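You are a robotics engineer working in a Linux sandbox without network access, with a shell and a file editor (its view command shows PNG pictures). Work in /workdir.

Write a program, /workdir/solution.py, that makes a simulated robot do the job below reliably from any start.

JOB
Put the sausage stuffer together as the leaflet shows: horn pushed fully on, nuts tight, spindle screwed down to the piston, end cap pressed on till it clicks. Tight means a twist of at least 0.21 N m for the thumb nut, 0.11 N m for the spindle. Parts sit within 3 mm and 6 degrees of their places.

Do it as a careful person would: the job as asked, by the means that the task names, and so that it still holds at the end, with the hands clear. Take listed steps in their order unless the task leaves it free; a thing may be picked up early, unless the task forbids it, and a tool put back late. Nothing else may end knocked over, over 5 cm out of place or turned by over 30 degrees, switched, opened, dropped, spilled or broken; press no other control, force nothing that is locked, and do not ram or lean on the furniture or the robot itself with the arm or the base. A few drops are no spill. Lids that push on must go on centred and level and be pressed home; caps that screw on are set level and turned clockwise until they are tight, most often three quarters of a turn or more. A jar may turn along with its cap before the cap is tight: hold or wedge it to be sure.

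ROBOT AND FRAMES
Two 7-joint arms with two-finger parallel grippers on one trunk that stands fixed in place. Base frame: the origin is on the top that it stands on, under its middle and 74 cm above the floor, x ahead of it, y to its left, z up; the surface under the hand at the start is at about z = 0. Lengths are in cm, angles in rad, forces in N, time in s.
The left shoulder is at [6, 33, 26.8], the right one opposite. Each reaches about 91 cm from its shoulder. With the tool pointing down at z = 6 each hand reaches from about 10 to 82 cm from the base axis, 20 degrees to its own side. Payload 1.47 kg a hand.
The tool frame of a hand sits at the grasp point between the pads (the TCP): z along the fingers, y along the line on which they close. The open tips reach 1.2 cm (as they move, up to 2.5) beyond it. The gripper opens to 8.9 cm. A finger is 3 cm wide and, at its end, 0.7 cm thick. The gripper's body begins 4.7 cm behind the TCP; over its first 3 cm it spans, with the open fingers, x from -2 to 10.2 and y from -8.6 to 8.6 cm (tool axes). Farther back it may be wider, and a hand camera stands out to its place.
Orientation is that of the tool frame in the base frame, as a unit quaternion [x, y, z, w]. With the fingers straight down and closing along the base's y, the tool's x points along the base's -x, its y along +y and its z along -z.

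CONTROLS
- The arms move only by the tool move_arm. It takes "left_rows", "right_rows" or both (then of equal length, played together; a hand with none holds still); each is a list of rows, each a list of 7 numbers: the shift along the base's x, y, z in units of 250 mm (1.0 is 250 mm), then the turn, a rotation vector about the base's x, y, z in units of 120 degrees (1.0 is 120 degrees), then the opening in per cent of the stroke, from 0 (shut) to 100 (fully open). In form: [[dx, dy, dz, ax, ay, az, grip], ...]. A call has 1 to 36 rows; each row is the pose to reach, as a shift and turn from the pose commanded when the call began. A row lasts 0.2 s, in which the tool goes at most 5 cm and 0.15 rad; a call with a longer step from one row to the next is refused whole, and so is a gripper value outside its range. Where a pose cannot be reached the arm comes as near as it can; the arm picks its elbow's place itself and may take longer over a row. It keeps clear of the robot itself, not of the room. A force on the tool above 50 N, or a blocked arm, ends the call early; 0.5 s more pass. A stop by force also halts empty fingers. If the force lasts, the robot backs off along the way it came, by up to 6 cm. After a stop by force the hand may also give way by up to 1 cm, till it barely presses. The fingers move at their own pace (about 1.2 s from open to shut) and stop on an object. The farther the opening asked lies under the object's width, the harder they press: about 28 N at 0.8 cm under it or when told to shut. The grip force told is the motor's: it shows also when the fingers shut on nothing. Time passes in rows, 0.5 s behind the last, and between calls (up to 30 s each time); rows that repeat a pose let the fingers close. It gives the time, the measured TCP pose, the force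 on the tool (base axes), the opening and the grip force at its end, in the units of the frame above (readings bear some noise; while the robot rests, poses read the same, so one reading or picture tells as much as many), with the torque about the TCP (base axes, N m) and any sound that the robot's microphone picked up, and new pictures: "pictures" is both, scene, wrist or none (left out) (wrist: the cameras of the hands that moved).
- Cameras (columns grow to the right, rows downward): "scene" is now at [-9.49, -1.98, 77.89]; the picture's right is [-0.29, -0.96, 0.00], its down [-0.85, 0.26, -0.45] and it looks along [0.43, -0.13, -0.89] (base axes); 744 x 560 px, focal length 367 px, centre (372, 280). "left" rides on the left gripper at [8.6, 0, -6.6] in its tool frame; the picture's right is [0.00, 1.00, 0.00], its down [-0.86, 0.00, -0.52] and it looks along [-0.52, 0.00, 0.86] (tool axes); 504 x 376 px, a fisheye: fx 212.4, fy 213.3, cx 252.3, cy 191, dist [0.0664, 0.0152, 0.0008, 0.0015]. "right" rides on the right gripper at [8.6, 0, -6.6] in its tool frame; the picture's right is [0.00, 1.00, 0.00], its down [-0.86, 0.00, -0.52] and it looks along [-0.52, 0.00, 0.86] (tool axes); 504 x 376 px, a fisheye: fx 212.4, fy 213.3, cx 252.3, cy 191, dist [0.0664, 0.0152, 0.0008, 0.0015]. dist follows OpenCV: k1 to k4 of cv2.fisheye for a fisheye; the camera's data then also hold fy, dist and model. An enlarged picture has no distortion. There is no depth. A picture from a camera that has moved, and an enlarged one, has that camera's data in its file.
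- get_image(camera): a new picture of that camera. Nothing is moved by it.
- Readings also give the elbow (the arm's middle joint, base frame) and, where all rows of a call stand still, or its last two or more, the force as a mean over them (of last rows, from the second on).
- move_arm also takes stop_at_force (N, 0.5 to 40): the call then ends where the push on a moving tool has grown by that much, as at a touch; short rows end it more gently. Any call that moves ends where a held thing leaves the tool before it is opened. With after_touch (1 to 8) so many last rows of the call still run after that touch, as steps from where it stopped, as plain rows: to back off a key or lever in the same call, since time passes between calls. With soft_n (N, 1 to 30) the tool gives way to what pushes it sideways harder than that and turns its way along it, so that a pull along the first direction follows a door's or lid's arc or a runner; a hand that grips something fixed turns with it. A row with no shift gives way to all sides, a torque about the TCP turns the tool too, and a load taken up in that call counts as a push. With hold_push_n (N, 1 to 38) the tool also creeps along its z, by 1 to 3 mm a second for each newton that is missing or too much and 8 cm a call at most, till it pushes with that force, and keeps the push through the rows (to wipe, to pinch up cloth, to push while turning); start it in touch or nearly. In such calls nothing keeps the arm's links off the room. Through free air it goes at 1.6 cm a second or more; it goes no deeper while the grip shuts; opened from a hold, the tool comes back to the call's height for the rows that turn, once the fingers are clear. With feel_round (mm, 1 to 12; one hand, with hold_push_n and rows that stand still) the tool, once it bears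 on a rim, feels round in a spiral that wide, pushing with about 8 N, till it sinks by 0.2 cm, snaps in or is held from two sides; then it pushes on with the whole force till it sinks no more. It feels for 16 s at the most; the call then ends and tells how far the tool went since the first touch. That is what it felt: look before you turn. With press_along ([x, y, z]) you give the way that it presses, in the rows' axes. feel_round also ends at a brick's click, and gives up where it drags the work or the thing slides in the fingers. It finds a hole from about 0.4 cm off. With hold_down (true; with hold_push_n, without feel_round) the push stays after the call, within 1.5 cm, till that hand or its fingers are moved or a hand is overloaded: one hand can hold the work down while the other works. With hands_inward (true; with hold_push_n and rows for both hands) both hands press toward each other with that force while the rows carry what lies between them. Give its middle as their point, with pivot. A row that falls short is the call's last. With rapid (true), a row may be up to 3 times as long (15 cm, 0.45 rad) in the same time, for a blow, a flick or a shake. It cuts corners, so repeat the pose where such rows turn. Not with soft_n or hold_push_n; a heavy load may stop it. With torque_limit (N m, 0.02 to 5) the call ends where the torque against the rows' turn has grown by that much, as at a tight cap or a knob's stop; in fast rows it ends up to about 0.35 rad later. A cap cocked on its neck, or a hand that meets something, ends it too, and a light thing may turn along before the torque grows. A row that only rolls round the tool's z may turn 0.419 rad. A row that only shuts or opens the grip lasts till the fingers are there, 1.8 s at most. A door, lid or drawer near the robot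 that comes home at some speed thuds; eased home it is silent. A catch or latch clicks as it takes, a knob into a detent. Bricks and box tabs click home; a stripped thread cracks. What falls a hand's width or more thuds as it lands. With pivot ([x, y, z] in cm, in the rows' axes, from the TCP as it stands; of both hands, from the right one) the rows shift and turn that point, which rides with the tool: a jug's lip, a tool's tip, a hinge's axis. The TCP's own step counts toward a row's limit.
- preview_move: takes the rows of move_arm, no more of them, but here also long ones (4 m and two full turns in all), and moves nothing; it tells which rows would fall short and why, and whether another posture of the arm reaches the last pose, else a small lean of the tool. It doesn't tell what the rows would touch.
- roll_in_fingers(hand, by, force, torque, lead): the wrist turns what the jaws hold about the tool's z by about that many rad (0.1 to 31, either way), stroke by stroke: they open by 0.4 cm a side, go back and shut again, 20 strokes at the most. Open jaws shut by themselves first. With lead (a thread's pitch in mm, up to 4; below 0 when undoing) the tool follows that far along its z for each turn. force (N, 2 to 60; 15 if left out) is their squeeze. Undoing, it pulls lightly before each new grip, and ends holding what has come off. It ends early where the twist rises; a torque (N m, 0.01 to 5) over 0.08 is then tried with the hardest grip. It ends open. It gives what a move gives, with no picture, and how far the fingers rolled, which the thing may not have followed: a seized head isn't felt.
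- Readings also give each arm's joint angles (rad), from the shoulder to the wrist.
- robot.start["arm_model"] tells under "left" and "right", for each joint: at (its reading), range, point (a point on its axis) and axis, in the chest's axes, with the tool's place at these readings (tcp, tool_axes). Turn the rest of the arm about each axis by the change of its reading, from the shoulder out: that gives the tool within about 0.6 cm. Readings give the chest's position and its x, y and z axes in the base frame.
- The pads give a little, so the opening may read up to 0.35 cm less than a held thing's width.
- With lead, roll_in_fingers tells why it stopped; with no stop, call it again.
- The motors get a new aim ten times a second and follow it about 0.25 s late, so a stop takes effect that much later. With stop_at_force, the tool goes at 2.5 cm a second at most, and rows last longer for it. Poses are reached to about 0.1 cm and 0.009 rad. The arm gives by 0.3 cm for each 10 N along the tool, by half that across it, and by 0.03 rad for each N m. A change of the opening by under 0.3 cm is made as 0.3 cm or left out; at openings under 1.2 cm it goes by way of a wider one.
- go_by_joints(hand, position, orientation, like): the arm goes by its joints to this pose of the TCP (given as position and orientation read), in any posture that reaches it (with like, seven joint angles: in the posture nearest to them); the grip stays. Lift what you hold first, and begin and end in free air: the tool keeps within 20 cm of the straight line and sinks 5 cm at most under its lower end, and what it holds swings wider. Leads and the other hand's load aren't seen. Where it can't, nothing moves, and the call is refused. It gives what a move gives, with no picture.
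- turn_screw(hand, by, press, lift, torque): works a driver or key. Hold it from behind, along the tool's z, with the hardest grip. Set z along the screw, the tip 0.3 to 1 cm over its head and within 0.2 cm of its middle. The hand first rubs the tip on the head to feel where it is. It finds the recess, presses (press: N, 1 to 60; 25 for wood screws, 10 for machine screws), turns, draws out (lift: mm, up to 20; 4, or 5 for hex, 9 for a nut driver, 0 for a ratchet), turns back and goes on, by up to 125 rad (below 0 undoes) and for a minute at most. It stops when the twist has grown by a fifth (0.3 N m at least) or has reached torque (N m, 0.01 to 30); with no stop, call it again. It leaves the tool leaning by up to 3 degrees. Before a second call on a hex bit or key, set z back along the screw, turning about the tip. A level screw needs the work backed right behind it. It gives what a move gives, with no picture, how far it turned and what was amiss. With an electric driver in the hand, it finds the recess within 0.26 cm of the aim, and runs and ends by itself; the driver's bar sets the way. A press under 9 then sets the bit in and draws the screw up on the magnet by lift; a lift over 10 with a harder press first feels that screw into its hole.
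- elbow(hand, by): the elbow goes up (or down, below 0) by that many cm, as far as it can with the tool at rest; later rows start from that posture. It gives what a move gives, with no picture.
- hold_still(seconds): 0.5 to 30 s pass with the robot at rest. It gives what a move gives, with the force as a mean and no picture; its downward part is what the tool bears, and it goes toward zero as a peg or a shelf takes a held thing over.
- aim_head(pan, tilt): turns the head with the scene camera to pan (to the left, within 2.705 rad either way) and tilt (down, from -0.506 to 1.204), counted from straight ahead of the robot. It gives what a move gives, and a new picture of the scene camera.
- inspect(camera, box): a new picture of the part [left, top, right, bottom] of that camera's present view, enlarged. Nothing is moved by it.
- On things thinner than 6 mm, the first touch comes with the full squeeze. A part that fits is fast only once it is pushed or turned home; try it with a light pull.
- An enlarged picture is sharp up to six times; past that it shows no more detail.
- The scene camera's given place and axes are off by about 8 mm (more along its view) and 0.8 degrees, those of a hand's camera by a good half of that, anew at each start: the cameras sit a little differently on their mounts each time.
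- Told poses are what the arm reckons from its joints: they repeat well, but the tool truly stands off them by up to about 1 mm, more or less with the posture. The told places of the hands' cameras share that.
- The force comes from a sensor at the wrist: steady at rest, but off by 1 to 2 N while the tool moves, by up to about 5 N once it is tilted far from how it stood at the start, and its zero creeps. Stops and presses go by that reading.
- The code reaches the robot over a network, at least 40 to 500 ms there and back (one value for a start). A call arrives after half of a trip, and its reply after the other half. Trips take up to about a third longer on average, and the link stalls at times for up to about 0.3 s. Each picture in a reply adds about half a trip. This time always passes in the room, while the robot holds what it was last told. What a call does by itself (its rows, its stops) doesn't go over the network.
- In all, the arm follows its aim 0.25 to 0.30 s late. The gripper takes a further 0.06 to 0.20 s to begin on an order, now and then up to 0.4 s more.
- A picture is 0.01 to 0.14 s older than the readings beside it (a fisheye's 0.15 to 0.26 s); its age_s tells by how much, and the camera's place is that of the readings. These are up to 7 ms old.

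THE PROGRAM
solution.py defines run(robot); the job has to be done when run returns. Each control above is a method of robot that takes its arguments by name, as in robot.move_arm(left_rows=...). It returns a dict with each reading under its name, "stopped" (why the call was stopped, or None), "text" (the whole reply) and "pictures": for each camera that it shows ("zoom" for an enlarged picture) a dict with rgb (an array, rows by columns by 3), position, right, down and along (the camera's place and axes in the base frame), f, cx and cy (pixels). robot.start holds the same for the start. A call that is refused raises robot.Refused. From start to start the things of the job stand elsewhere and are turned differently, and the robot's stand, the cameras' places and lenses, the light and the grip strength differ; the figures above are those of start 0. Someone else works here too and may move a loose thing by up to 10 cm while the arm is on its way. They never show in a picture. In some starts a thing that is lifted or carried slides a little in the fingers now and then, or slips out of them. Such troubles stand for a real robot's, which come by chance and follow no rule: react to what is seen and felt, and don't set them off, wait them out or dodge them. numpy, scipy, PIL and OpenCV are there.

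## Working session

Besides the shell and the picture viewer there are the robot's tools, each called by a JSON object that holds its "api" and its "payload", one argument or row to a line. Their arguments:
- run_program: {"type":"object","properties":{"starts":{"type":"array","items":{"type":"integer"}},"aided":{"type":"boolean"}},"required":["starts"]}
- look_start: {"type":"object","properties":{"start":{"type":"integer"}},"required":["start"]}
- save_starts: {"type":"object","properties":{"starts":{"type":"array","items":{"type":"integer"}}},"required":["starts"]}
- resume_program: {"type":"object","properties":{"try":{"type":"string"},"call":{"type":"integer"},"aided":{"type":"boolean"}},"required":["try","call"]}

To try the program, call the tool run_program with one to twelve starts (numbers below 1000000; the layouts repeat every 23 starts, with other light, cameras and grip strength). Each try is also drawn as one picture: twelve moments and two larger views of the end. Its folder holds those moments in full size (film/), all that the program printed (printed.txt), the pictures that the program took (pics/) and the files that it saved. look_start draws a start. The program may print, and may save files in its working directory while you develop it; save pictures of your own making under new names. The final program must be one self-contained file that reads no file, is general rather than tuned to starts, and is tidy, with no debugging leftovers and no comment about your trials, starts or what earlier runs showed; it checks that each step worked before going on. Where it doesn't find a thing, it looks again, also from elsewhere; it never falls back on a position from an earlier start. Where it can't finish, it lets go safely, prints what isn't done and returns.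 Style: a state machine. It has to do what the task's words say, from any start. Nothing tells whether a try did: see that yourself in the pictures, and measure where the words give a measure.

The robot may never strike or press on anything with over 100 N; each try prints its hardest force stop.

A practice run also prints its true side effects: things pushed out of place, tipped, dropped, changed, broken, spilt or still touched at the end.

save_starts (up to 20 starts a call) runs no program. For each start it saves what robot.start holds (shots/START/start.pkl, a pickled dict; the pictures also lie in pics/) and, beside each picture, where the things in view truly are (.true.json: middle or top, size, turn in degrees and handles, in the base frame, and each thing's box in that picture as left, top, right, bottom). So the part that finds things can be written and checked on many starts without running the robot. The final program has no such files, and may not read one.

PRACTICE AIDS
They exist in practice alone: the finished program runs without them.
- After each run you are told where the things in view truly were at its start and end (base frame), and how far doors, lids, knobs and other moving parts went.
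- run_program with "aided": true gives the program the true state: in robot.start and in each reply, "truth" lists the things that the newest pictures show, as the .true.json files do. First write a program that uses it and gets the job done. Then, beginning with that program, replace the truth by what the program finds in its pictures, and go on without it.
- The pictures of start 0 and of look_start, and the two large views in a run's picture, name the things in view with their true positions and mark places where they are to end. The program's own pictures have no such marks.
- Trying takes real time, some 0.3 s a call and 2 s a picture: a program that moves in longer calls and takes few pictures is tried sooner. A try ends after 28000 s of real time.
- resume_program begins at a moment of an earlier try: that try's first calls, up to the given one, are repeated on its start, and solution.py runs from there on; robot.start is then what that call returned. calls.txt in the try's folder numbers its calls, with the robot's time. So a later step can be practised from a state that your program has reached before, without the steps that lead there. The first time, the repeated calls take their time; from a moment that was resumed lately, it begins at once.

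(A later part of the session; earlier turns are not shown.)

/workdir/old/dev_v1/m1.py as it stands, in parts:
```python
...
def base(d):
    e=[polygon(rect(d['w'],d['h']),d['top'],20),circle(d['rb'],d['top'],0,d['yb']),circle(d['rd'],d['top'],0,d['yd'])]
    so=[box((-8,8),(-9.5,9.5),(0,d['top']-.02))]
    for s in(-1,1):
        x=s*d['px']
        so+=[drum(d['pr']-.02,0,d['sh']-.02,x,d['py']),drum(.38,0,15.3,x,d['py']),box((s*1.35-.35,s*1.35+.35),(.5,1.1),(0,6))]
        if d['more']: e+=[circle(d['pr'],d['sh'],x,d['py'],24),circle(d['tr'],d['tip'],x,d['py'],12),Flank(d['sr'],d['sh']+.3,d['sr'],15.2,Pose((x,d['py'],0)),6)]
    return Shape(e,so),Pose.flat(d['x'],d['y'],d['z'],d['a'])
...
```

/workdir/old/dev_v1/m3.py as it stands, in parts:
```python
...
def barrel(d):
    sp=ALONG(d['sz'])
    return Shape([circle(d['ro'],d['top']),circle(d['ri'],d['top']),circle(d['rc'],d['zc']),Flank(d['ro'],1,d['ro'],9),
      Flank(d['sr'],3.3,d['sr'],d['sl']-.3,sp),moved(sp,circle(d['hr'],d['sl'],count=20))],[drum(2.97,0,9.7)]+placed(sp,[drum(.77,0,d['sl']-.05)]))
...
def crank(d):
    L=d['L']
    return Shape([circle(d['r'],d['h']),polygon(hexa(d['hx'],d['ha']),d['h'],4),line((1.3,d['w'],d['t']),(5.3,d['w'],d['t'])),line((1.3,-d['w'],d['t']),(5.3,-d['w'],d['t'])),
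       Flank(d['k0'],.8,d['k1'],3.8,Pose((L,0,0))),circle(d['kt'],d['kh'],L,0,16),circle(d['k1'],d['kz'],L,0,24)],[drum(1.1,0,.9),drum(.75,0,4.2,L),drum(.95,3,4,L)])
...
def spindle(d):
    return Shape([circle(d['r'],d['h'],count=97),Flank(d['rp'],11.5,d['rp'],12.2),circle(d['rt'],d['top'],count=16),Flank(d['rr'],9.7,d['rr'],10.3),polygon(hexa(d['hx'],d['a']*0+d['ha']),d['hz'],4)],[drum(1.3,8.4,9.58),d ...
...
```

{"api": "run_program", "payload": {
  "starts": [211,214,220,221,222,223,224,225,226,227,228,229]
}}

```text
start 211: the program ran to its end; ended at 1285 s after 580 calls; force stops 0; side effects: none; picture: runs/057_start211/film.png
truly, at the start (base frame, cm): stuffer base middle [29.3, 4.2, 7.9], turned -93.0 degrees; drip dish middle [39.4, -23.7, 1.1], turned 152.0 degrees; stuffer barrel middle [27.7, -15.0, 5.0], turned -8.0 degrees; stuffing horn middle [34.4, 27.5, 2.7], turned -79.0 degrees; piston middle [17.9, -11.7, 2.1], turned -125.0 degrees; crossbar middle [36.3, -41.8, 0.6], turned -88.0 degrees; spacer ring middle [44.4, 37.6, 0.4], turned 20.0 degrees; crank middle [49.8, 28.9, 2.2], turned -176.0 degrees; thumb nut middle [20.6, -27.4, 0.7], turned 122.0 degrees; thumb nut middle [41.6, -9.2, 0.7], turned 101.0 degrees; spindle middle [35.6, 21.1, 6.6], turned -79.0 degrees; end cap middle [15.8, 29.2, 0.9], turned 4.0 degrees; leaflet middle [57.7, -7.5, 13.3], turned -94.0 degrees; parts rest middle [34.9, 24.5, 1.6], turned -79.0 degrees
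truly, at the end (base frame, cm): stuffer base middle [29.3, 4.2, 7.9], turned -93.0 degrees; drip dish middle [23.1, 4.5, 2.1], turned 147.0 degrees; stuffer barrel middle [32.1, 4.0, 6.0], turned -94.0 degrees; stuffing horn middle [25.7, 4.4, 5.1], turned -93.0 degrees; piston middle [33.8, 3.8, 9.9], turned -98.0 degrees; crossbar middle [33.9, 4.0, 13.6], turned -93.0 degrees; spacer ring middle [33.9, 4.0, 21.3], turned -37.0 degrees; crank middle [34.1, 0.9, 23.8], turned -87.0 degrees; thumb nut middle [34.1, 9.8, 14.9], turned 133.0 degrees; thumb nut middle [33.6, -1.8, 14.9], turned 113.0 degrees; spindle middle [33.9, 4.0, 18.0], turned -87.0 degrees; end cap middle [33.9, 4.0, 23.6], turned 7.0 degrees
The stuffer is put together.

start 214: the program ran to its end; ended at 1353 s after 640 calls; force stops 0; side effects: none; picture: runs/057_start214/film.png
truly, at the start (base frame, cm): stuffer base middle [29.4, 12.2, 7.9], turned -83.0 degrees; drip dish middle [26.6, -35.7, 1.1], turned 73.0 degrees; stuffer barrel middle [17.1, -14.7, 5.0], turned 110.0 degrees; stuffing horn middle [25.8, 32.7, 2.7], turned -79.0 degrees; piston middle [32.4, -14.8, 2.1], turned -29.0 degrees; crossbar middle [40.7, -6.9, 0.6], turned -86.0 degrees; spacer ring middle [46.3, 8.9, 0.4], turned 109.0 degrees; crank middle [36.7, 45.4, 2.2], turned 26.0 degrees; thumb nut middle [32.2, -22.2, 0.7], turned 127.0 degrees; thumb nut middle [16.1, -1.3, 0.7], turned 110.0 degrees; spindle middle [27.0, 26.3, 6.6], turned -79.0 degrees; end cap middle [13.7, 12.9, 0.9], turned 97.0 degrees; leaflet middle [60.1, 8.4, 13.3], turned -90.0 degrees; parts rest middle [26.3, 29.7, 1.6], turned -79.0 degrees
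truly, at the end (base frame, cm): stuffer base middle [29.4, 12.2, 7.9], turned -83.0 degrees; drip dish middle [23.2, 11.5, 2.1], turned 81.0 degrees; stuffer barrel middle [32.2, 12.6, 6.0], turned -82.0 degrees; stuffing horn middle [25.8, 11.7, 5.1], turned -82.0 degrees; piston middle [33.9, 12.8, 9.9], turned 5.0 degrees; crossbar middle [34.0, 12.7, 13.6], turned -83.0 degrees; spacer ring middle [34.0, 12.7, 21.3], turned 118.0 degrees; crank middle [34.4, 9.6, 23.8], turned -81.0 degrees; thumb nut middle [33.2, 18.5, 14.9], turned 149.0 degrees; thumb nut middle [34.6, 7.0, 14.9], turned 128.0 degrees; spindle middle [34.0, 12.7, 18.0], turned -81.0 degrees; end cap middle [34.0, 12.7, 23.6], turned 74.0 degrees
piston: it isn't where it was
The stuffer is put together.

start 220: the program ran to its end; ended at 1579 s after 721 calls; force stops 0; side effects: none; picture: runs/057_start220/film.png
truly, at the start (base frame, cm): stuffer base middle [30.2, -11.8, 7.9], turned -92.0 degrees; drip dish middle [13.6, -51.3, 1.1], turned -132.0 degrees; stuffer barrel middle [8.1, -20.3, 5.0], turned 154.0 degrees; stuffing horn middle [33.2, 8.5, 2.7], turned -84.0 degrees; piston middle [46.6, -42.2, 2.1], turned -47.0 degrees; crossbar middle [25.8, -28.3, 0.6], turned 15.0 degrees; spacer ring middle [23.7, 0.6, 0.4], turned 91.0 degrees; crank middle [19.8, 20.0, 2.2], turned 175.0 degrees; thumb nut middle [21.7, -49.6, 0.7], turned -112.0 degrees; thumb nut middle [40.8, -28.9, 0.7], turned 90.0 degrees; spindle middle [33.8, 2.0, 6.6], turned -84.0 degrees; end cap middle [49.1, 15.6, 0.9], turned 95.0 degrees; leaflet middle [59.2, -11.4, 13.3], turned -83.0 degrees; parts rest middle [33.4, 5.5, 1.6], turned -84.0 degrees
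truly, at the end (base frame, cm): stuffer base middle [30.2, -11.8, 7.9], turned -92.0 degrees; drip dish middle [23.9, -11.5, 2.1], turned -30.0 degrees; stuffer barrel middle [33.1, -11.9, 6.0], turned -92.0 degrees; stuffing horn middle [26.6, -11.7, 5.2], turned -92.0 degrees; piston middle [34.9, -11.9, 9.9], turned 16.0 degrees; crossbar middle [34.7, -11.9, 13.6], turned 88.0 degrees; spacer ring middle [34.7, -12.0, 21.3], turned 94.0 degrees; crank middle [34.8, -15.1, 23.8], turned -88.0 degrees; thumb nut middle [35.0, -6.2, 14.9], turned -64.0 degrees; thumb nut middle [34.5, -17.8, 14.9], turned 74.0 degrees; spindle middle [34.7, -11.9, 18.0], turned -88.0 degrees; end cap middle [34.7, -11.9, 23.6], turned 66.0 degrees
dish: the right arm was stopped in row 6 (right hand): the held thing left the tool; the commanded pose is now the measured one
dish: it isn't where it was
crossbar: it isn't where it was
The stuffer is put together.

start 221: the program ran to its end; ended at 1530 s after 725 calls; force stops 0; side effects: none; picture: runs/057_start221/film.png
truly, at the start (base frame, cm): stuffer base middle [32.9, -5.4, 7.9], turned -89.0 degrees; drip dish middle [30.1, -46.2, 1.1], turned -144.0 degrees; stuffer barrel middle [7.2, -21.4, 5.0], turned -82.0 degrees; stuffing horn middle [30.3, 15.2, 2.7], turned -118.0 degrees; piston middle [46.3, -37.9, 2.1], turned -15.0 degrees; crossbar middle [26.2, -30.2, 0.6], turned 173.0 degrees; spacer ring middle [45.3, 6.1, 0.4], turned 23.0 degrees; crank middle [11.6, 4.6, 2.2], turned -85.0 degrees; thumb nut middle [11.9, -7.7, 0.7], turned 77.0 degrees; thumb nut middle [37.2, -19.0, 0.7], turned 164.0 degrees; spindle middle [27.1, 9.5, 6.6], turned -118.0 degrees; end cap middle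 [18.4, 10.3, 0.9], turned -145.0 degrees; parts rest middle [28.8, 12.6, 1.6], turned -118.0 degrees; leaflet middle [60.0, -5.8, 13.3], turned -91.0 degrees
truly, at the end (base frame, cm): stuffer base middle [32.9, -5.4, 7.9], turned -89.0 degrees; drip dish middle [26.6, -5.5, 2.1], turned -53.0 degrees; stuffer barrel middle [35.7, -5.3, 6.0], turned -89.0 degrees; stuffing horn middle [29.2, -5.4, 5.2], turned -88.0 degrees; piston middle [37.4, -5.2, 9.9], turned 47.0 degrees; crossbar middle [37.4, -5.3, 13.6], turned -89.0 degrees; spacer ring middle [37.5, -5.2, 21.3], turned 31.0 degrees; crank middle [37.6, -8.4, 23.8], turned -86.0 degrees; thumb nut middle [37.5, -11.1, 14.9], turned 33.0 degrees; thumb nut middle [37.3, 0.5, 14.9], turned -180.0 degrees; spindle middle [37.4, -5.3, 18.0], turned -147.0 degrees; end cap middle [37.4, -5.3, 23.6], turned -141.0 degrees
barrel: it isn't where it was
The stuffer is put together.

start 222: the program ran to its end; ended at 1530 s after 578 calls; force stops 0; side effects: none; picture: runs/057_start222/film.png
truly, at the start (base frame, cm): stuffer base middle [32.0, -16.3, 7.9], turned -59.0 degrees; drip dish middle [6.6, -22.2, 1.1], turned 30.0 degrees; stuffer barrel middle [12.0, -10.9, 5.0], turned -173.0 degrees; stuffing horn middle [21.5, 15.2, 2.7], turned -101.0 degrees; piston middle [28.9, -33.3, 2.1], turned 20.0 degrees; crossbar middle [42.3, -38.4, 0.6], turned -103.0 degrees; spacer ring middle [34.0, 16.7, 0.4], turned 41.0 degrees; crank middle [35.7, 6.0, 2.2], turned -162.0 degrees; thumb nut middle [14.6, -20.9, 0.7], turned -173.0 degrees; thumb nut middle [31.9, -43.4, 0.7], turned 101.0 degrees; spindle middle [20.2, 8.8, 6.6], turned -101.0 degrees; end cap middle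 [40.5, 12.6, 0.9], turned -34.0 degrees; parts rest middle [20.9, 12.3, 1.6], turned -101.0 degrees; leaflet middle [61.0, -10.1, 13.3], turned -90.0 degrees
truly, at the end (base frame, cm): stuffer base middle [32.1, -16.3, 7.9], turned -59.0 degrees; drip dish middle [26.6, -19.6, 2.1], turned -30.0 degrees; stuffer barrel middle [34.5, -15.0, 6.0], turned -59.0 degrees; stuffing horn middle [29.0, -18.2, 5.2], turned -59.0 degrees; piston middle [35.9, -14.1, 9.9], turned 18.0 degrees; crossbar middle [35.9, -14.1, 13.6], turned -59.0 degrees; spacer ring middle [35.9, -14.1, 21.3], turned 18.0 degrees; crank middle [37.8, -16.7, 23.8], turned -54.0 degrees; thumb nut middle [33.0, -9.1, 14.9], turned -157.0 degrees; thumb nut middle [38.9, -19.0, 14.9], turned 146.0 degrees; spindle middle [35.9, -14.1, 18.0], turned -114.0 degrees; end cap middle [35.9, -14.1, 23.6], turned -58.0 degrees
The stuffer is put together.

start 223: the program ran to its end; ended at 1696 s after 761 calls; force stops 0; side effects: none; picture: runs/057_start223/film.png
truly, at the start (base frame, cm): stuffer base middle [22.1, -2.7, 7.9], turned -84.0 degrees; drip dish middle [9.6, -18.6, 1.1], turned -177.0 degrees; stuffer barrel middle [35.5, -17.6, 5.0], turned 94.0 degrees; stuffing horn middle [25.1, 21.8, 2.7], turned -80.0 degrees; piston middle [20.9, -48.0, 2.1], turned -28.0 degrees; crossbar middle [36.6, -29.1, 0.6], turned 136.0 degrees; spacer ring middle [39.8, 26.7, 0.4], turned 34.0 degrees; crank middle [38.9, 13.6, 2.2], turned 28.0 degrees; thumb nut middle [40.7, -44.7, 0.7], turned -36.0 degrees; thumb nut middle [25.8, -21.5, 0.7], turned -90.0 degrees; spindle middle [26.2, 15.4, 6.6], turned -80.0 degrees; end cap middle [15.5, 21.5, 0.9], turned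 -94.0 degrees; leaflet middle [56.1, -1.9, 13.3], turned -90.0 degrees; parts rest middle [25.6, 18.8, 1.6], turned -80.0 degrees
truly, at the end (base frame, cm): stuffer base middle [22.1, -2.7, 7.9], turned -84.0 degrees; drip dish middle [15.8, -3.3, 2.1], turned -171.0 degrees; stuffer barrel middle [24.8, -2.4, 6.0], turned -85.0 degrees; stuffing horn middle [18.3, -3.0, 5.2], turned -85.0 degrees; piston middle [26.6, -2.2, 9.9], turned 42.0 degrees; crossbar middle [26.6, -2.1, 13.6], turned 96.0 degrees; spacer ring middle [26.6, -2.2, 21.3], turned -24.0 degrees; crank middle [26.9, -5.3, 23.8], turned -83.0 degrees; thumb nut middle [26.0, 3.5, 14.9], turned 13.0 degrees; thumb nut middle [27.1, -8.0, 14.9], turned -101.0 degrees; spindle middle [26.6, -2.1, 18.0], turned -83.0 degrees; end cap middle [26.6, -2.2, 23.6], turned -118.0 degrees
dish: it isn't where it was
horn: it isn't where it was
horn: the left arm was stopped in row 5 (left hand): the held thing left the tool; the commanded pose is now the measured one
second nut: the right arm was stopped in row 10 (right hand): the held thing left the tool; the commanded pose is now the measured one
second nut: it lies the other way round
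second nut: the right arm was stopped in row 4 (right hand): the held thing left the tool; the commanded pose is now the measured one
second nut: it lies the other way round
second nut: the fingers don't hold it (they are 0.0 cm apart)
The stuffer is put together.

start 224: the program ran to its end; ended at 1622 s after 619 calls; force stops 0; side effects: none; picture: runs/057_start224/film.png
truly, at the start (base frame, cm): stuffer base middle [28.4, -6.1, 7.9], turned 0.0 degrees; drip dish middle [39.2, -52.7, 1.1], turned 145.0 degrees; stuffer barrel middle [9.5, -15.9, 5.0], turned -42.0 degrees; stuffing horn middle [31.2, 15.9, 2.7], turned -79.0 degrees; piston middle [15.5, -40.9, 2.1], turned -12.0 degrees; crossbar middle [41.9, -8.3, 0.6], turned 77.0 degrees; spacer ring middle [42.5, 3.8, 0.4], turned 61.0 degrees; crank middle [7.1, 9.1, 2.2], turned 2.0 degrees; thumb nut middle [31.0, -26.9, 0.7], turned -90.0 degrees; thumb nut middle [37.9, -22.2, 0.7], turned -127.0 degrees; spindle middle [32.3, 9.5, 6.6], turned -79.0 degrees; end cap middle [19.3, 20.8, 0.9], turned -68.0 degrees; parts rest middle [31.6, 12.9, 1.6], turned -79.0 degrees; leaflet middle [59.2, -5.8, 13.3], turned -96.0 degrees
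truly, at the end (base frame, cm): stuffer base middle [28.4, -6.1, 7.9], turned 0.0 degrees; drip dish middle [28.5, -12.3, 2.1], turned -154.0 degrees; stuffer barrel middle [28.4, -3.3, 6.0], turned -1.0 degrees; stuffing horn middle [28.3, -9.7, 5.2], turned 0.0 degrees; piston middle [28.4, -1.5, 9.9], turned 108.0 degrees; crossbar middle [28.4, -1.5, 13.6], turned 0.0 degrees; spacer ring middle [28.5, -1.5, 21.3], turned 33.0 degrees; crank middle [31.6, -1.4, 23.8], turned 1.0 degrees; thumb nut middle [34.2, -1.6, 14.9], turned -81.0 degrees; thumb nut middle [22.6, -1.6, 14.9], turned -142.0 degrees; spindle middle [28.4, -1.5, 18.0], turned -118.0 degrees; end cap middle [28.4, -1.5, 23.6], turned -99.0 degrees
second nut: it isn't where it was
The stuffer is put together.

start 225: the program ran to its end; ended at 1348 s after 621 calls; force stops 0; side effects: none; picture: runs/057_start225/film.png
truly, at the start (base frame, cm): stuffer base middle [22.9, -13.1, 7.9], turned 133.0 degrees; drip dish middle [57.9, -42.1, 1.1], turned 81.0 degrees; stuffer barrel middle [34.8, -23.0, 5.0], turned -17.0 degrees; stuffing horn middle [10.2, 6.5, 2.7], turned -50.0 degrees; piston middle [27.2, -33.9, 2.1], turned -35.0 degrees; crossbar middle [37.0, -52.4, 0.6], turned -103.0 degrees; spacer ring middle [30.3, 1.0, 0.4], turned 7.0 degrees; crank middle [23.5, 9.6, 2.2], turned 40.0 degrees; thumb nut middle [51.4, -46.2, 0.7], turned 76.0 degrees; thumb nut middle [37.4, -4.4, 0.7], turned 106.0 degrees; spindle middle [14.3, 1.4, 6.6], turned -50.0 degrees; end cap middle [9.1, 24.0, 0.9], turned 174.0 degrees; leaflet middle [46.5, 11.1, 13.3], turned -44.0 degrees; parts rest middle [12.1, 4.1, 1.6], turned -50.0 degrees
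truly, at the end (base frame, cm): stuffer base middle [22.9, -13.1, 7.9], turned 132.0 degrees; drip dish middle [27.6, -8.8, 2.1], turned 153.0 degrees; stuffer barrel middle [20.9, -15.0, 6.0], turned 132.0 degrees; stuffing horn middle [25.6, -10.7, 5.2], turned 133.0 degrees; piston middle [19.7, -16.2, 9.9], turned -53.0 degrees; crossbar middle [19.5, -16.2, 13.6], turned -48.0 degrees; spacer ring middle [19.5, -16.2, 21.3], turned -5.0 degrees; crank middle [17.2, -14.0, 23.8], turned 136.0 degrees; thumb nut middle [23.5, -20.4, 14.9], turned 104.0 degrees; thumb nut middle [15.7, -11.9, 14.9], turned 102.0 degrees; spindle middle [19.5, -16.2, 18.0], turned -44.0 degrees; end cap middle [19.5, -16.2, 23.6], turned -81.0 degrees
The stuffer is put together.

start 226: the program ran to its end; ended at 1289 s after 609 calls; force stops 0; side effects: none; picture: runs/057_start226/film.png
truly, at the start (base frame, cm): stuffer base middle [30.1, 13.8, 7.9], turned -88.0 degrees; drip dish middle [44.8, -2.7, 1.1], turned -65.0 degrees; stuffer barrel middle [28.4, -3.0, 5.0], turned -88.0 degrees; stuffing horn middle [37.5, 34.8, 2.7], turned -84.0 degrees; piston middle [11.3, -18.5, 2.1], turned 163.0 degrees; crossbar middle [41.8, -21.8, 0.6], turned -47.0 degrees; spacer ring middle [45.9, 19.0, 0.4], turned 50.0 degrees; crank middle [17.4, 35.8, 2.2], turned -63.0 degrees; thumb nut middle [37.1, -6.4, 0.7], turned 112.0 degrees; thumb nut middle [17.1, 0.5, 0.7], turned -179.0 degrees; spindle middle [38.1, 28.3, 6.6], turned -84.0 degrees; end cap middle [33.5, 51.2, 0.9], turned 121.0 degrees; leaflet middle [61.1, 13.1, 13.3], turned -90.0 degrees; parts rest middle [37.7, 31.8, 1.6], turned -84.0 degrees
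truly, at the end (base frame, cm): stuffer base middle [30.1, 13.8, 7.9], turned -88.0 degrees; drip dish middle [23.8, 13.5, 2.1], turned -32.0 degrees; stuffer barrel middle [33.0, 14.0, 6.0], turned -89.0 degrees; stuffing horn middle [26.5, 13.8, 5.2], turned -89.0 degrees; piston middle [34.7, 14.0, 9.9], turned -136.0 degrees; crossbar middle [34.7, 14.0, 13.6], turned -88.0 degrees; spacer ring middle [34.7, 14.0, 21.3], turned 49.0 degrees; crank middle [34.8, 10.8, 23.8], turned -88.0 degrees; thumb nut middle [34.4, 19.8, 14.9], turned 129.0 degrees; thumb nut middle [34.9, 8.2, 14.9], turned -163.0 degrees; spindle middle [34.7, 14.0, 18.0], turned -89.0 degrees; end cap middle [34.7, 14.0, 23.6], turned 63.0 degrees
The stuffer is put together.

start 227: the program ran to its end; ended at 1920 s after 797 calls; force stops 0; side effects: none; picture: runs/057_start227/film.png
truly, at the start (base frame, cm): stuffer base middle [28.6, 3.0, 7.9], turned -93.0 degrees; drip dish middle [12.1, -44.9, 1.1], turned -9.0 degrees; stuffer barrel middle [31.8, -31.3, 5.0], turned 94.0 degrees; stuffing horn middle [20.7, 23.2, 2.7], turned -74.0 degrees; piston middle [19.7, -11.0, 2.1], turned -87.0 degrees; crossbar middle [41.0, -16.9, 0.6], turned -71.0 degrees; spacer ring middle [44.4, -3.8, 0.4], turned -10.0 degrees; crank middle [42.4, 8.0, 2.2], turned 88.0 degrees; thumb nut middle [33.3, -10.5, 0.7], turned 60.0 degrees; thumb nut middle [7.6, -21.7, 0.7], turned -134.0 degrees; spindle middle [22.4, 16.9, 6.6], turned -74.0 degrees; end cap middle [41.5, 36.0, 0.9], turned 26.0 degrees; leaflet middle [60.6, 2.1, 13.3], turned -90.0 degrees; parts rest middle [21.4, 20.3, 1.6], turned -74.0 degrees
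truly, at the end (base frame, cm): stuffer base middle [28.7, 3.0, 7.9], turned -93.0 degrees; drip dish middle [22.4, 3.4, 2.1], turned 172.0 degrees; stuffer barrel middle [31.4, 2.9, 6.0], turned -93.0 degrees; stuffing horn middle [24.9, 3.3, 5.1], turned -93.0 degrees; piston middle [33.1, 2.9, 9.9], turned -92.0 degrees; crossbar middle [33.2, 2.7, 13.6], turned -93.0 degrees; spacer ring middle [33.2, 2.7, 21.3], turned -15.0 degrees; crank middle [33.1, -0.4, 23.8], turned -92.0 degrees; thumb nut middle [32.8, -3.0, 14.9], turned 125.0 degrees; thumb nut middle [33.5, 8.6, 14.9], turned -157.0 degrees; spindle middle [33.2, 2.7, 18.0], turned -92.0 degrees; end cap middle [33.2, 2.7, 23.6], turned -37.0 degrees
crossbar: it isn't where it was
first nut: the left arm was stopped in row 4 (left hand): the held thing left the tool; the commanded pose is now the measured one
first nut: it lies the other way round
first nut: it isn't where it was
second nut: the right arm was stopped in row 5 (right hand): the held thing left the tool; the commanded pose is now the measured one
crank: the fingers don't hold it (they are 0.0 cm apart)
crank: it isn't where it was
The stuffer is put together.

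start 228: the program ran to its end; ended at 1463 s after 577 calls; force stops 0; side effects: none; picture: runs/057_start228/film.png
truly, at the start (base frame, cm): stuffer base middle [30.2, -6.3, 7.9], turned -89.0 degrees; drip dish middle [49.4, -40.1, 1.1], turned 6.0 degrees; stuffer barrel middle [15.3, -5.1, 5.0], turned -175.0 degrees; stuffing horn middle [26.5, 17.3, 2.7], turned -81.0 degrees; piston middle [41.8, -22.9, 2.1], turned -53.0 degrees; crossbar middle [27.5, -39.0, 0.6], turned 11.0 degrees; spacer ring middle [42.0, 14.4, 0.4], turned 173.0 degrees; crank middle [33.6, 26.5, 2.2], turned -175.0 degrees; thumb nut middle [33.1, -50.7, 0.7], turned -44.0 degrees; thumb nut middle [17.7, -23.0, 0.7], turned -173.0 degrees; spindle middle [27.4, 10.9, 6.6], turned -81.0 degrees; end cap middle [40.2, 6.2, 0.9], turned 131.0 degrees; leaflet middle [58.7, -7.5, 13.3], turned -89.0 degrees; parts rest middle [26.8, 14.4, 1.6], turned -81.0 degrees
truly, at the end (base frame, cm): stuffer base middle [30.2, -6.3, 7.9], turned -89.0 degrees; drip dish middle [23.9, -6.4, 2.1], turned 97.0 degrees; stuffer barrel middle [32.9, -6.2, 6.0], turned -89.0 degrees; stuffing horn middle [26.5, -6.4, 5.2], turned -89.0 degrees; piston middle [34.7, -6.2, 9.9], turned -52.0 degrees; crossbar middle [34.8, -6.2, 13.6], turned 91.0 degrees; spacer ring middle [34.8, -6.3, 21.3], turned 145.0 degrees; crank middle [34.9, -9.4, 23.8], turned -88.0 degrees; thumb nut middle [34.8, -12.0, 14.9], turned 10.0 degrees; thumb nut middle [34.6, -0.4, 14.9], turned -169.0 degrees; spindle middle [34.8, -6.2, 17.9], turned -88.0 degrees; end cap middle [34.8, -6.2, 23.6], turned 101.0 degrees
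first nut: it isn't where it was
The stuffer is put together.

start 229: the program ran to its end; ended at 1688 s after 733 calls; force stops 0; side effects: none; picture: runs/057_start229/film.png
truly, at the start (base frame, cm): stuffer base middle [33.9, 11.6, 7.9], turned 2.0 degrees; drip dish middle [9.9, -13.6, 1.1], turned 5.0 degrees; stuffer barrel middle [14.3, -2.6, 5.0], turned -147.0 degrees; stuffing horn middle [32.4, 37.9, 2.7], turned -66.0 degrees; piston middle [40.6, -20.5, 2.1], turned 8.0 degrees; crossbar middle [32.1, -7.8, 0.6], turned 53.0 degrees; spacer ring middle [17.7, 34.2, 0.4], turned 119.0 degrees; crank middle [45.8, 19.8, 2.2], turned 90.0 degrees; thumb nut middle [13.0, -26.6, 0.7], turned 131.0 degrees; thumb nut middle [21.3, -23.8, 0.7], turned -93.0 degrees; spindle middle [34.9, 31.9, 6.6], turned -66.0 degrees; end cap middle [12.1, 16.8, 0.9], turned -130.0 degrees; leaflet middle [59.3, 11.8, 13.3], turned -91.0 degrees; parts rest middle [33.5, 35.1, 1.6], turned -66.0 degrees
truly, at the end (base frame, cm): stuffer base middle [33.9, 11.7, 7.9], turned 2.0 degrees; drip dish middle [34.1, 5.3, 2.1], turned 41.0 degrees; stuffer barrel middle [33.7, 14.5, 6.0], turned 3.0 degrees; stuffing horn middle [34.0, 8.1, 5.2], turned 3.0 degrees; piston middle [33.7, 16.2, 9.9], turned 40.0 degrees; crossbar middle [33.6, 16.2, 13.6], turned -178.0 degrees; spacer ring middle [33.7, 16.2, 21.3], turned -179.0 degrees; crank middle [36.8, 16.3, 23.8], turned 3.0 degrees; thumb nut middle [39.5, 16.4, 14.9], turned -30.0 degrees; thumb nut middle [27.9, 16.0, 14.9], turned -77.0 degrees; spindle middle [33.6, 16.2, 18.0], turned -118.0 degrees; end cap middle [33.6, 16.2, 23.6], turned -158.0 degrees
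dish: it isn't where it was
first nut: the fingers don't hold it (they are 0.0 cm apart)
first nut: it isn't where it was
first nut: it lies the other way round
first nut: it isn't where it was
first nut: the hand doesn't get down to it: stopped in row 2 (right hand): the force on the tool changed by as much as was asked; the commanded pose now lies on the row's line, as far along as the tool got
first nut: it had to be pushed clear
crank: it isn't where it was
crank: the fingers don't hold it (they are 0.0 cm apart)
The stuffer is put together.
```

```bash
cd /workdir; cmp solution.py runs/057_start229/solution.py && cmp solution.py old/final_057.py && echo "same build"; grep -n -i "open(\|pickle\|truth\|start [0-9]\|debug\|imwrite" solution.py | head
cat > /tmp/chk.py <<'E'
import numpy as np
# base(x,y,yaw) dish barrel(x,y,yaw) horn piston crossbar(x,y,yaw) ring crank(x,y,yaw) nut nut spindle(x,y,yaw) cap, from the run's report
R={211:"29.3 4.2 -93|23.1 4.5|32.1 4.0 -94|25.7 4.4|33.8 3.8|33.9 4.0 -93|33.9 4.0|34.1 0.9 -87|34.1 9.8|33.6 -1.8|33.9 4.0 -87|33.9 4.0",
214:"29.4 12.2 -83|23.2 11.5|32.2 12.6 -82|25.8 11.7|33.9 12.8|34.0 12.7 -83|34.0 12.7|34.4 9.6 -81|33.2 18.5|34.6 7.0|34.0 12.7 -81|34.0 12.7",
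220:"30.2 -11.8 -92|23.9 -11.5|33.1 -11.9 -92|26.6 -11.7|34.9 -11.9|34.7 -11.9 88|34.7 -12.0|34.8 -15.1 -88|35.0 -6.2|34.5 -17.8|34.7 -11.9 -88|34.7 -11.9",
221:"32.9 -5.4 -89|26.6 -5.5|35.7 -5.3 -89|29.2 -5.4|37.4 -5.2|37.4 -5.3 -89|37.5 -5.2|37.6 -8.4 -86|37.5 -11.1|37.3 0.5|37.4 -5.3 -147|37.4 -5.3",
222:"32.1 -16.3 -59|26.6 -19.6|34.5 -15.0 -59|29.0 -18.2|35.9 -14.1|35.9 -14.1 -59|35.9 -14.1|37.8 -16.7 -54|33.0 -9.1|38.9 -19.0|35.9 -14.1 -114|35.9 -14.1",
223:"22.1 -2.7 -84|15.8 -3.3|24.8 -2.4 -85|18.3 -3.0|26.6 -2.2|26.6 -2.1 96|26.6 -2.2|26.9 -5.3 -83|26.0 3.5|27.1 -8.0|26.6 -2.1 -83|26.6 -2.2",
224:"28.4 -6.1 0|28.5 -12.3|28.4 -3.3 -1|28.3 -9.7|28.4 -1.5|28.4 -1.5 0|28.5 -1.5|31.6 -1.4 1|34.2 -1.6|22.6 -1.6|28.4 -1.5 -118|28.4 -1.5",
225:"22.9 -13.1 132|27.6 -8.8|20.9 -15.0 132|25.6 -10.7|19.7 -16.2|19.5 -16.2 -48|19.5 -16.2|17.2 -14.0 136|23.5 -20.4|15.7 -11.9|19.5 -16.2 -44|19.5 -16.2",
226:"30.1 13.8 -88|23.8 13.5|33.0 14.0 -89|26.5 13.8|34.7 14.0|34.7 14.0 -88|34.7 14.0|34.8 10.8 -88|34.4 19.8|34.9 8.2|34.7 14.0 -89|34.7 14.0",
227:"28.7 3.0 -93|22.4 3.4|31.4 2.9 -93|24.9 3.3|33.1 2.9|33.2 2.7 -93|33.2 2.7|33.1 -0.4 -92|32.8 -3.0|33.5 8.6|33.2 2.7 -92|33.2 2.7",
228:"30.2 -6.3 -89|23.9 -6.4|32.9 -6.2 -89|26.5 -6.4|34.7 -6.2|34.8 -6.2 91|34.8 -6.3|34.9 -9.4 -88|34.8 -12.0|34.6 -0.4|34.8 -6.2 -88|34.8 -6.2",
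229:"33.9 11.7 2|34.1 5.3|33.7 14.5 3|34.0 8.1|33.7 16.2|33.6 16.2 -178|33.7 16.2|36.8 16.3 3|39.5 16.4|27.9 16.0|33.6 16.2 -118|33.6 16.2"}
names="dish barrel horn piston crossbar ring crank nut nut spindle cap".split()
want=np.array([(0,-6.3),(0,2.8),(0,-3.65),(0,4.55),(0,4.55),(0,4.55),(3.15,4.55),(5.8,4.55),(5.8,4.55),(0,4.55),(0,4.55)])
w=lambda a,p:(a+p/2)%p-p/2
for n,s in R.items():
    b,*P=[np.array(x.split(),float) for x in s.split('|')]; a=np.radians(b[2]); M=np.array([[np.cos(a),np.sin(a)],[-np.sin(a),np.cos(a)]])
    L=np.array([M@(p[:2]-b[:2]) for p in P]); L[7:9,0]=abs(L[7:9,0]); d=np.linalg.norm(L-want,axis=1)
    print(n,f"worst {10*d.max():.1f} mm ({names[d.argmax()]}), without crank {10*np.delete(d,6).max():.1f}; barrel {w(P[1][2]-b[2],360):.0f} deg, crank-spindle {w(P[6][2]-P[9][2],60):.0f}, crank-base {w(P[6][2]-b[2],360):.0f}")
E
python /tmp/chk.py
```

```text
same build
211 worst 4.3 mm (crank), without crank 1.7; barrel -1 deg, crank-spindle 0, crank-base 6
214 worst 1.0 mm (crank), without crank 1.0; barrel 1 deg, crank-spindle 0, crank-base 2
220 worst 1.6 mm (piston), without crank 1.6; barrel 0 deg, crank-spindle 0, crank-base 4
221 worst 1.3 mm (ring), without crank 1.3; barrel 0 deg, crank-spindle 1, crank-base 3
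222 worst 1.8 mm (crank), without crank 1.7; barrel 0 deg, crank-spindle 0, crank-base 5
223 worst 1.9 mm (horn), without crank 1.9; barrel -1 deg, crank-spindle 0, crank-base 1
224 worst 1.6 mm (crank), without crank 1.4; barrel -1 deg, crank-spindle -1, crank-base 1
225 worst 2.9 mm (crank), without crank 1.9; barrel 0 deg, crank-spindle 0, crank-base 4
226 worst 1.4 mm (barrel), without crank 1.4; barrel -1 deg, crank-spindle 1, crank-base 0
227 worst 2.0 mm (piston), without crank 2.0; barrel 0 deg, crank-spindle 0, crank-base 1
228 worst 1.1 mm (barrel), without crank 1.1; barrel 0 deg, crank-spindle 0, crank-base 1
229 worst 1.5 mm (crossbar), without crank 1.5; barrel 1 deg, crank-spindle 1, crank-base 1
```

View /workdir/runs/057_start229/film.png

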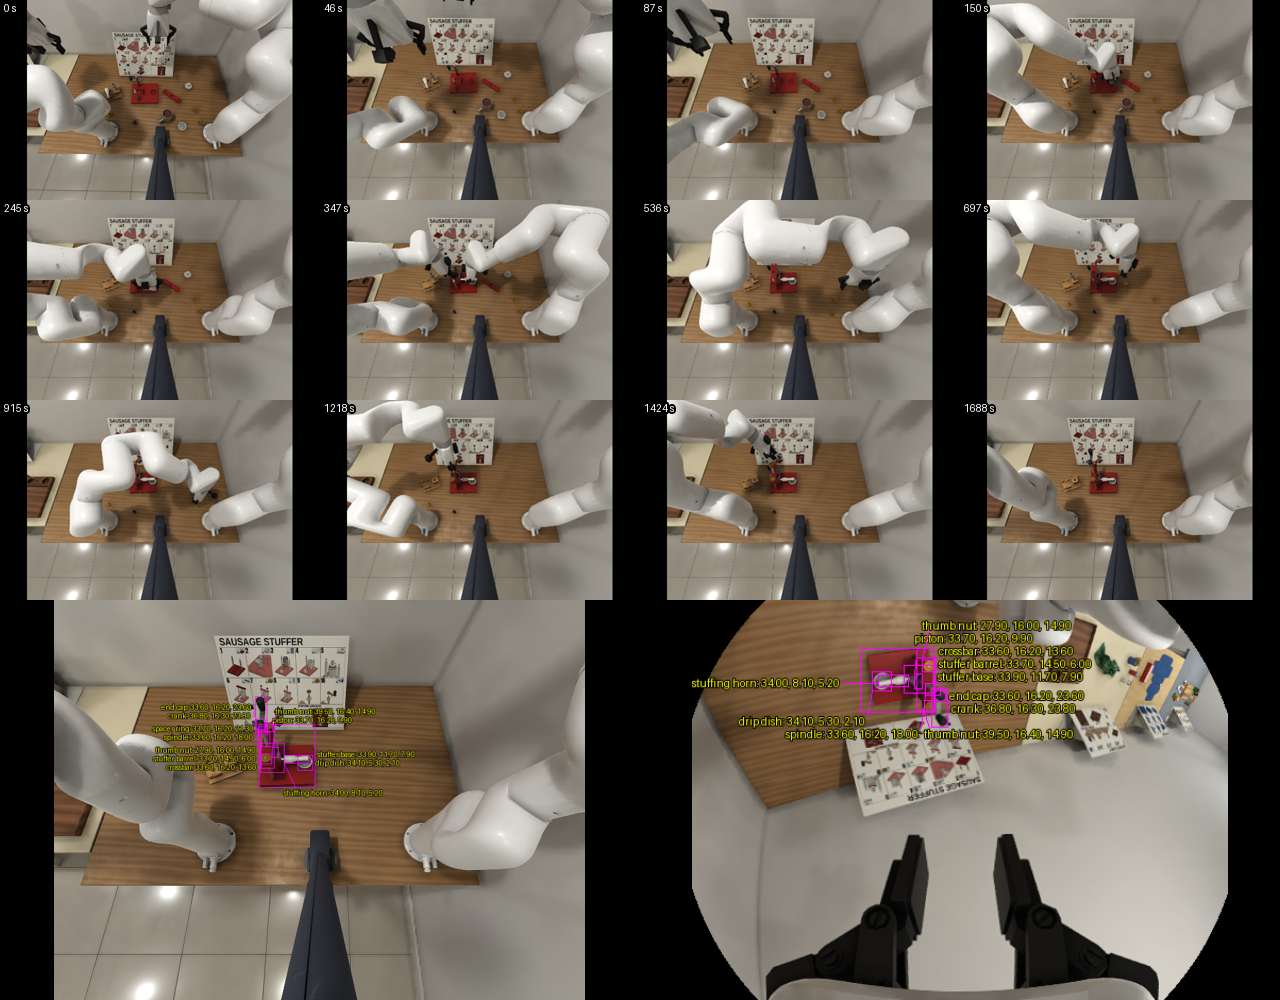

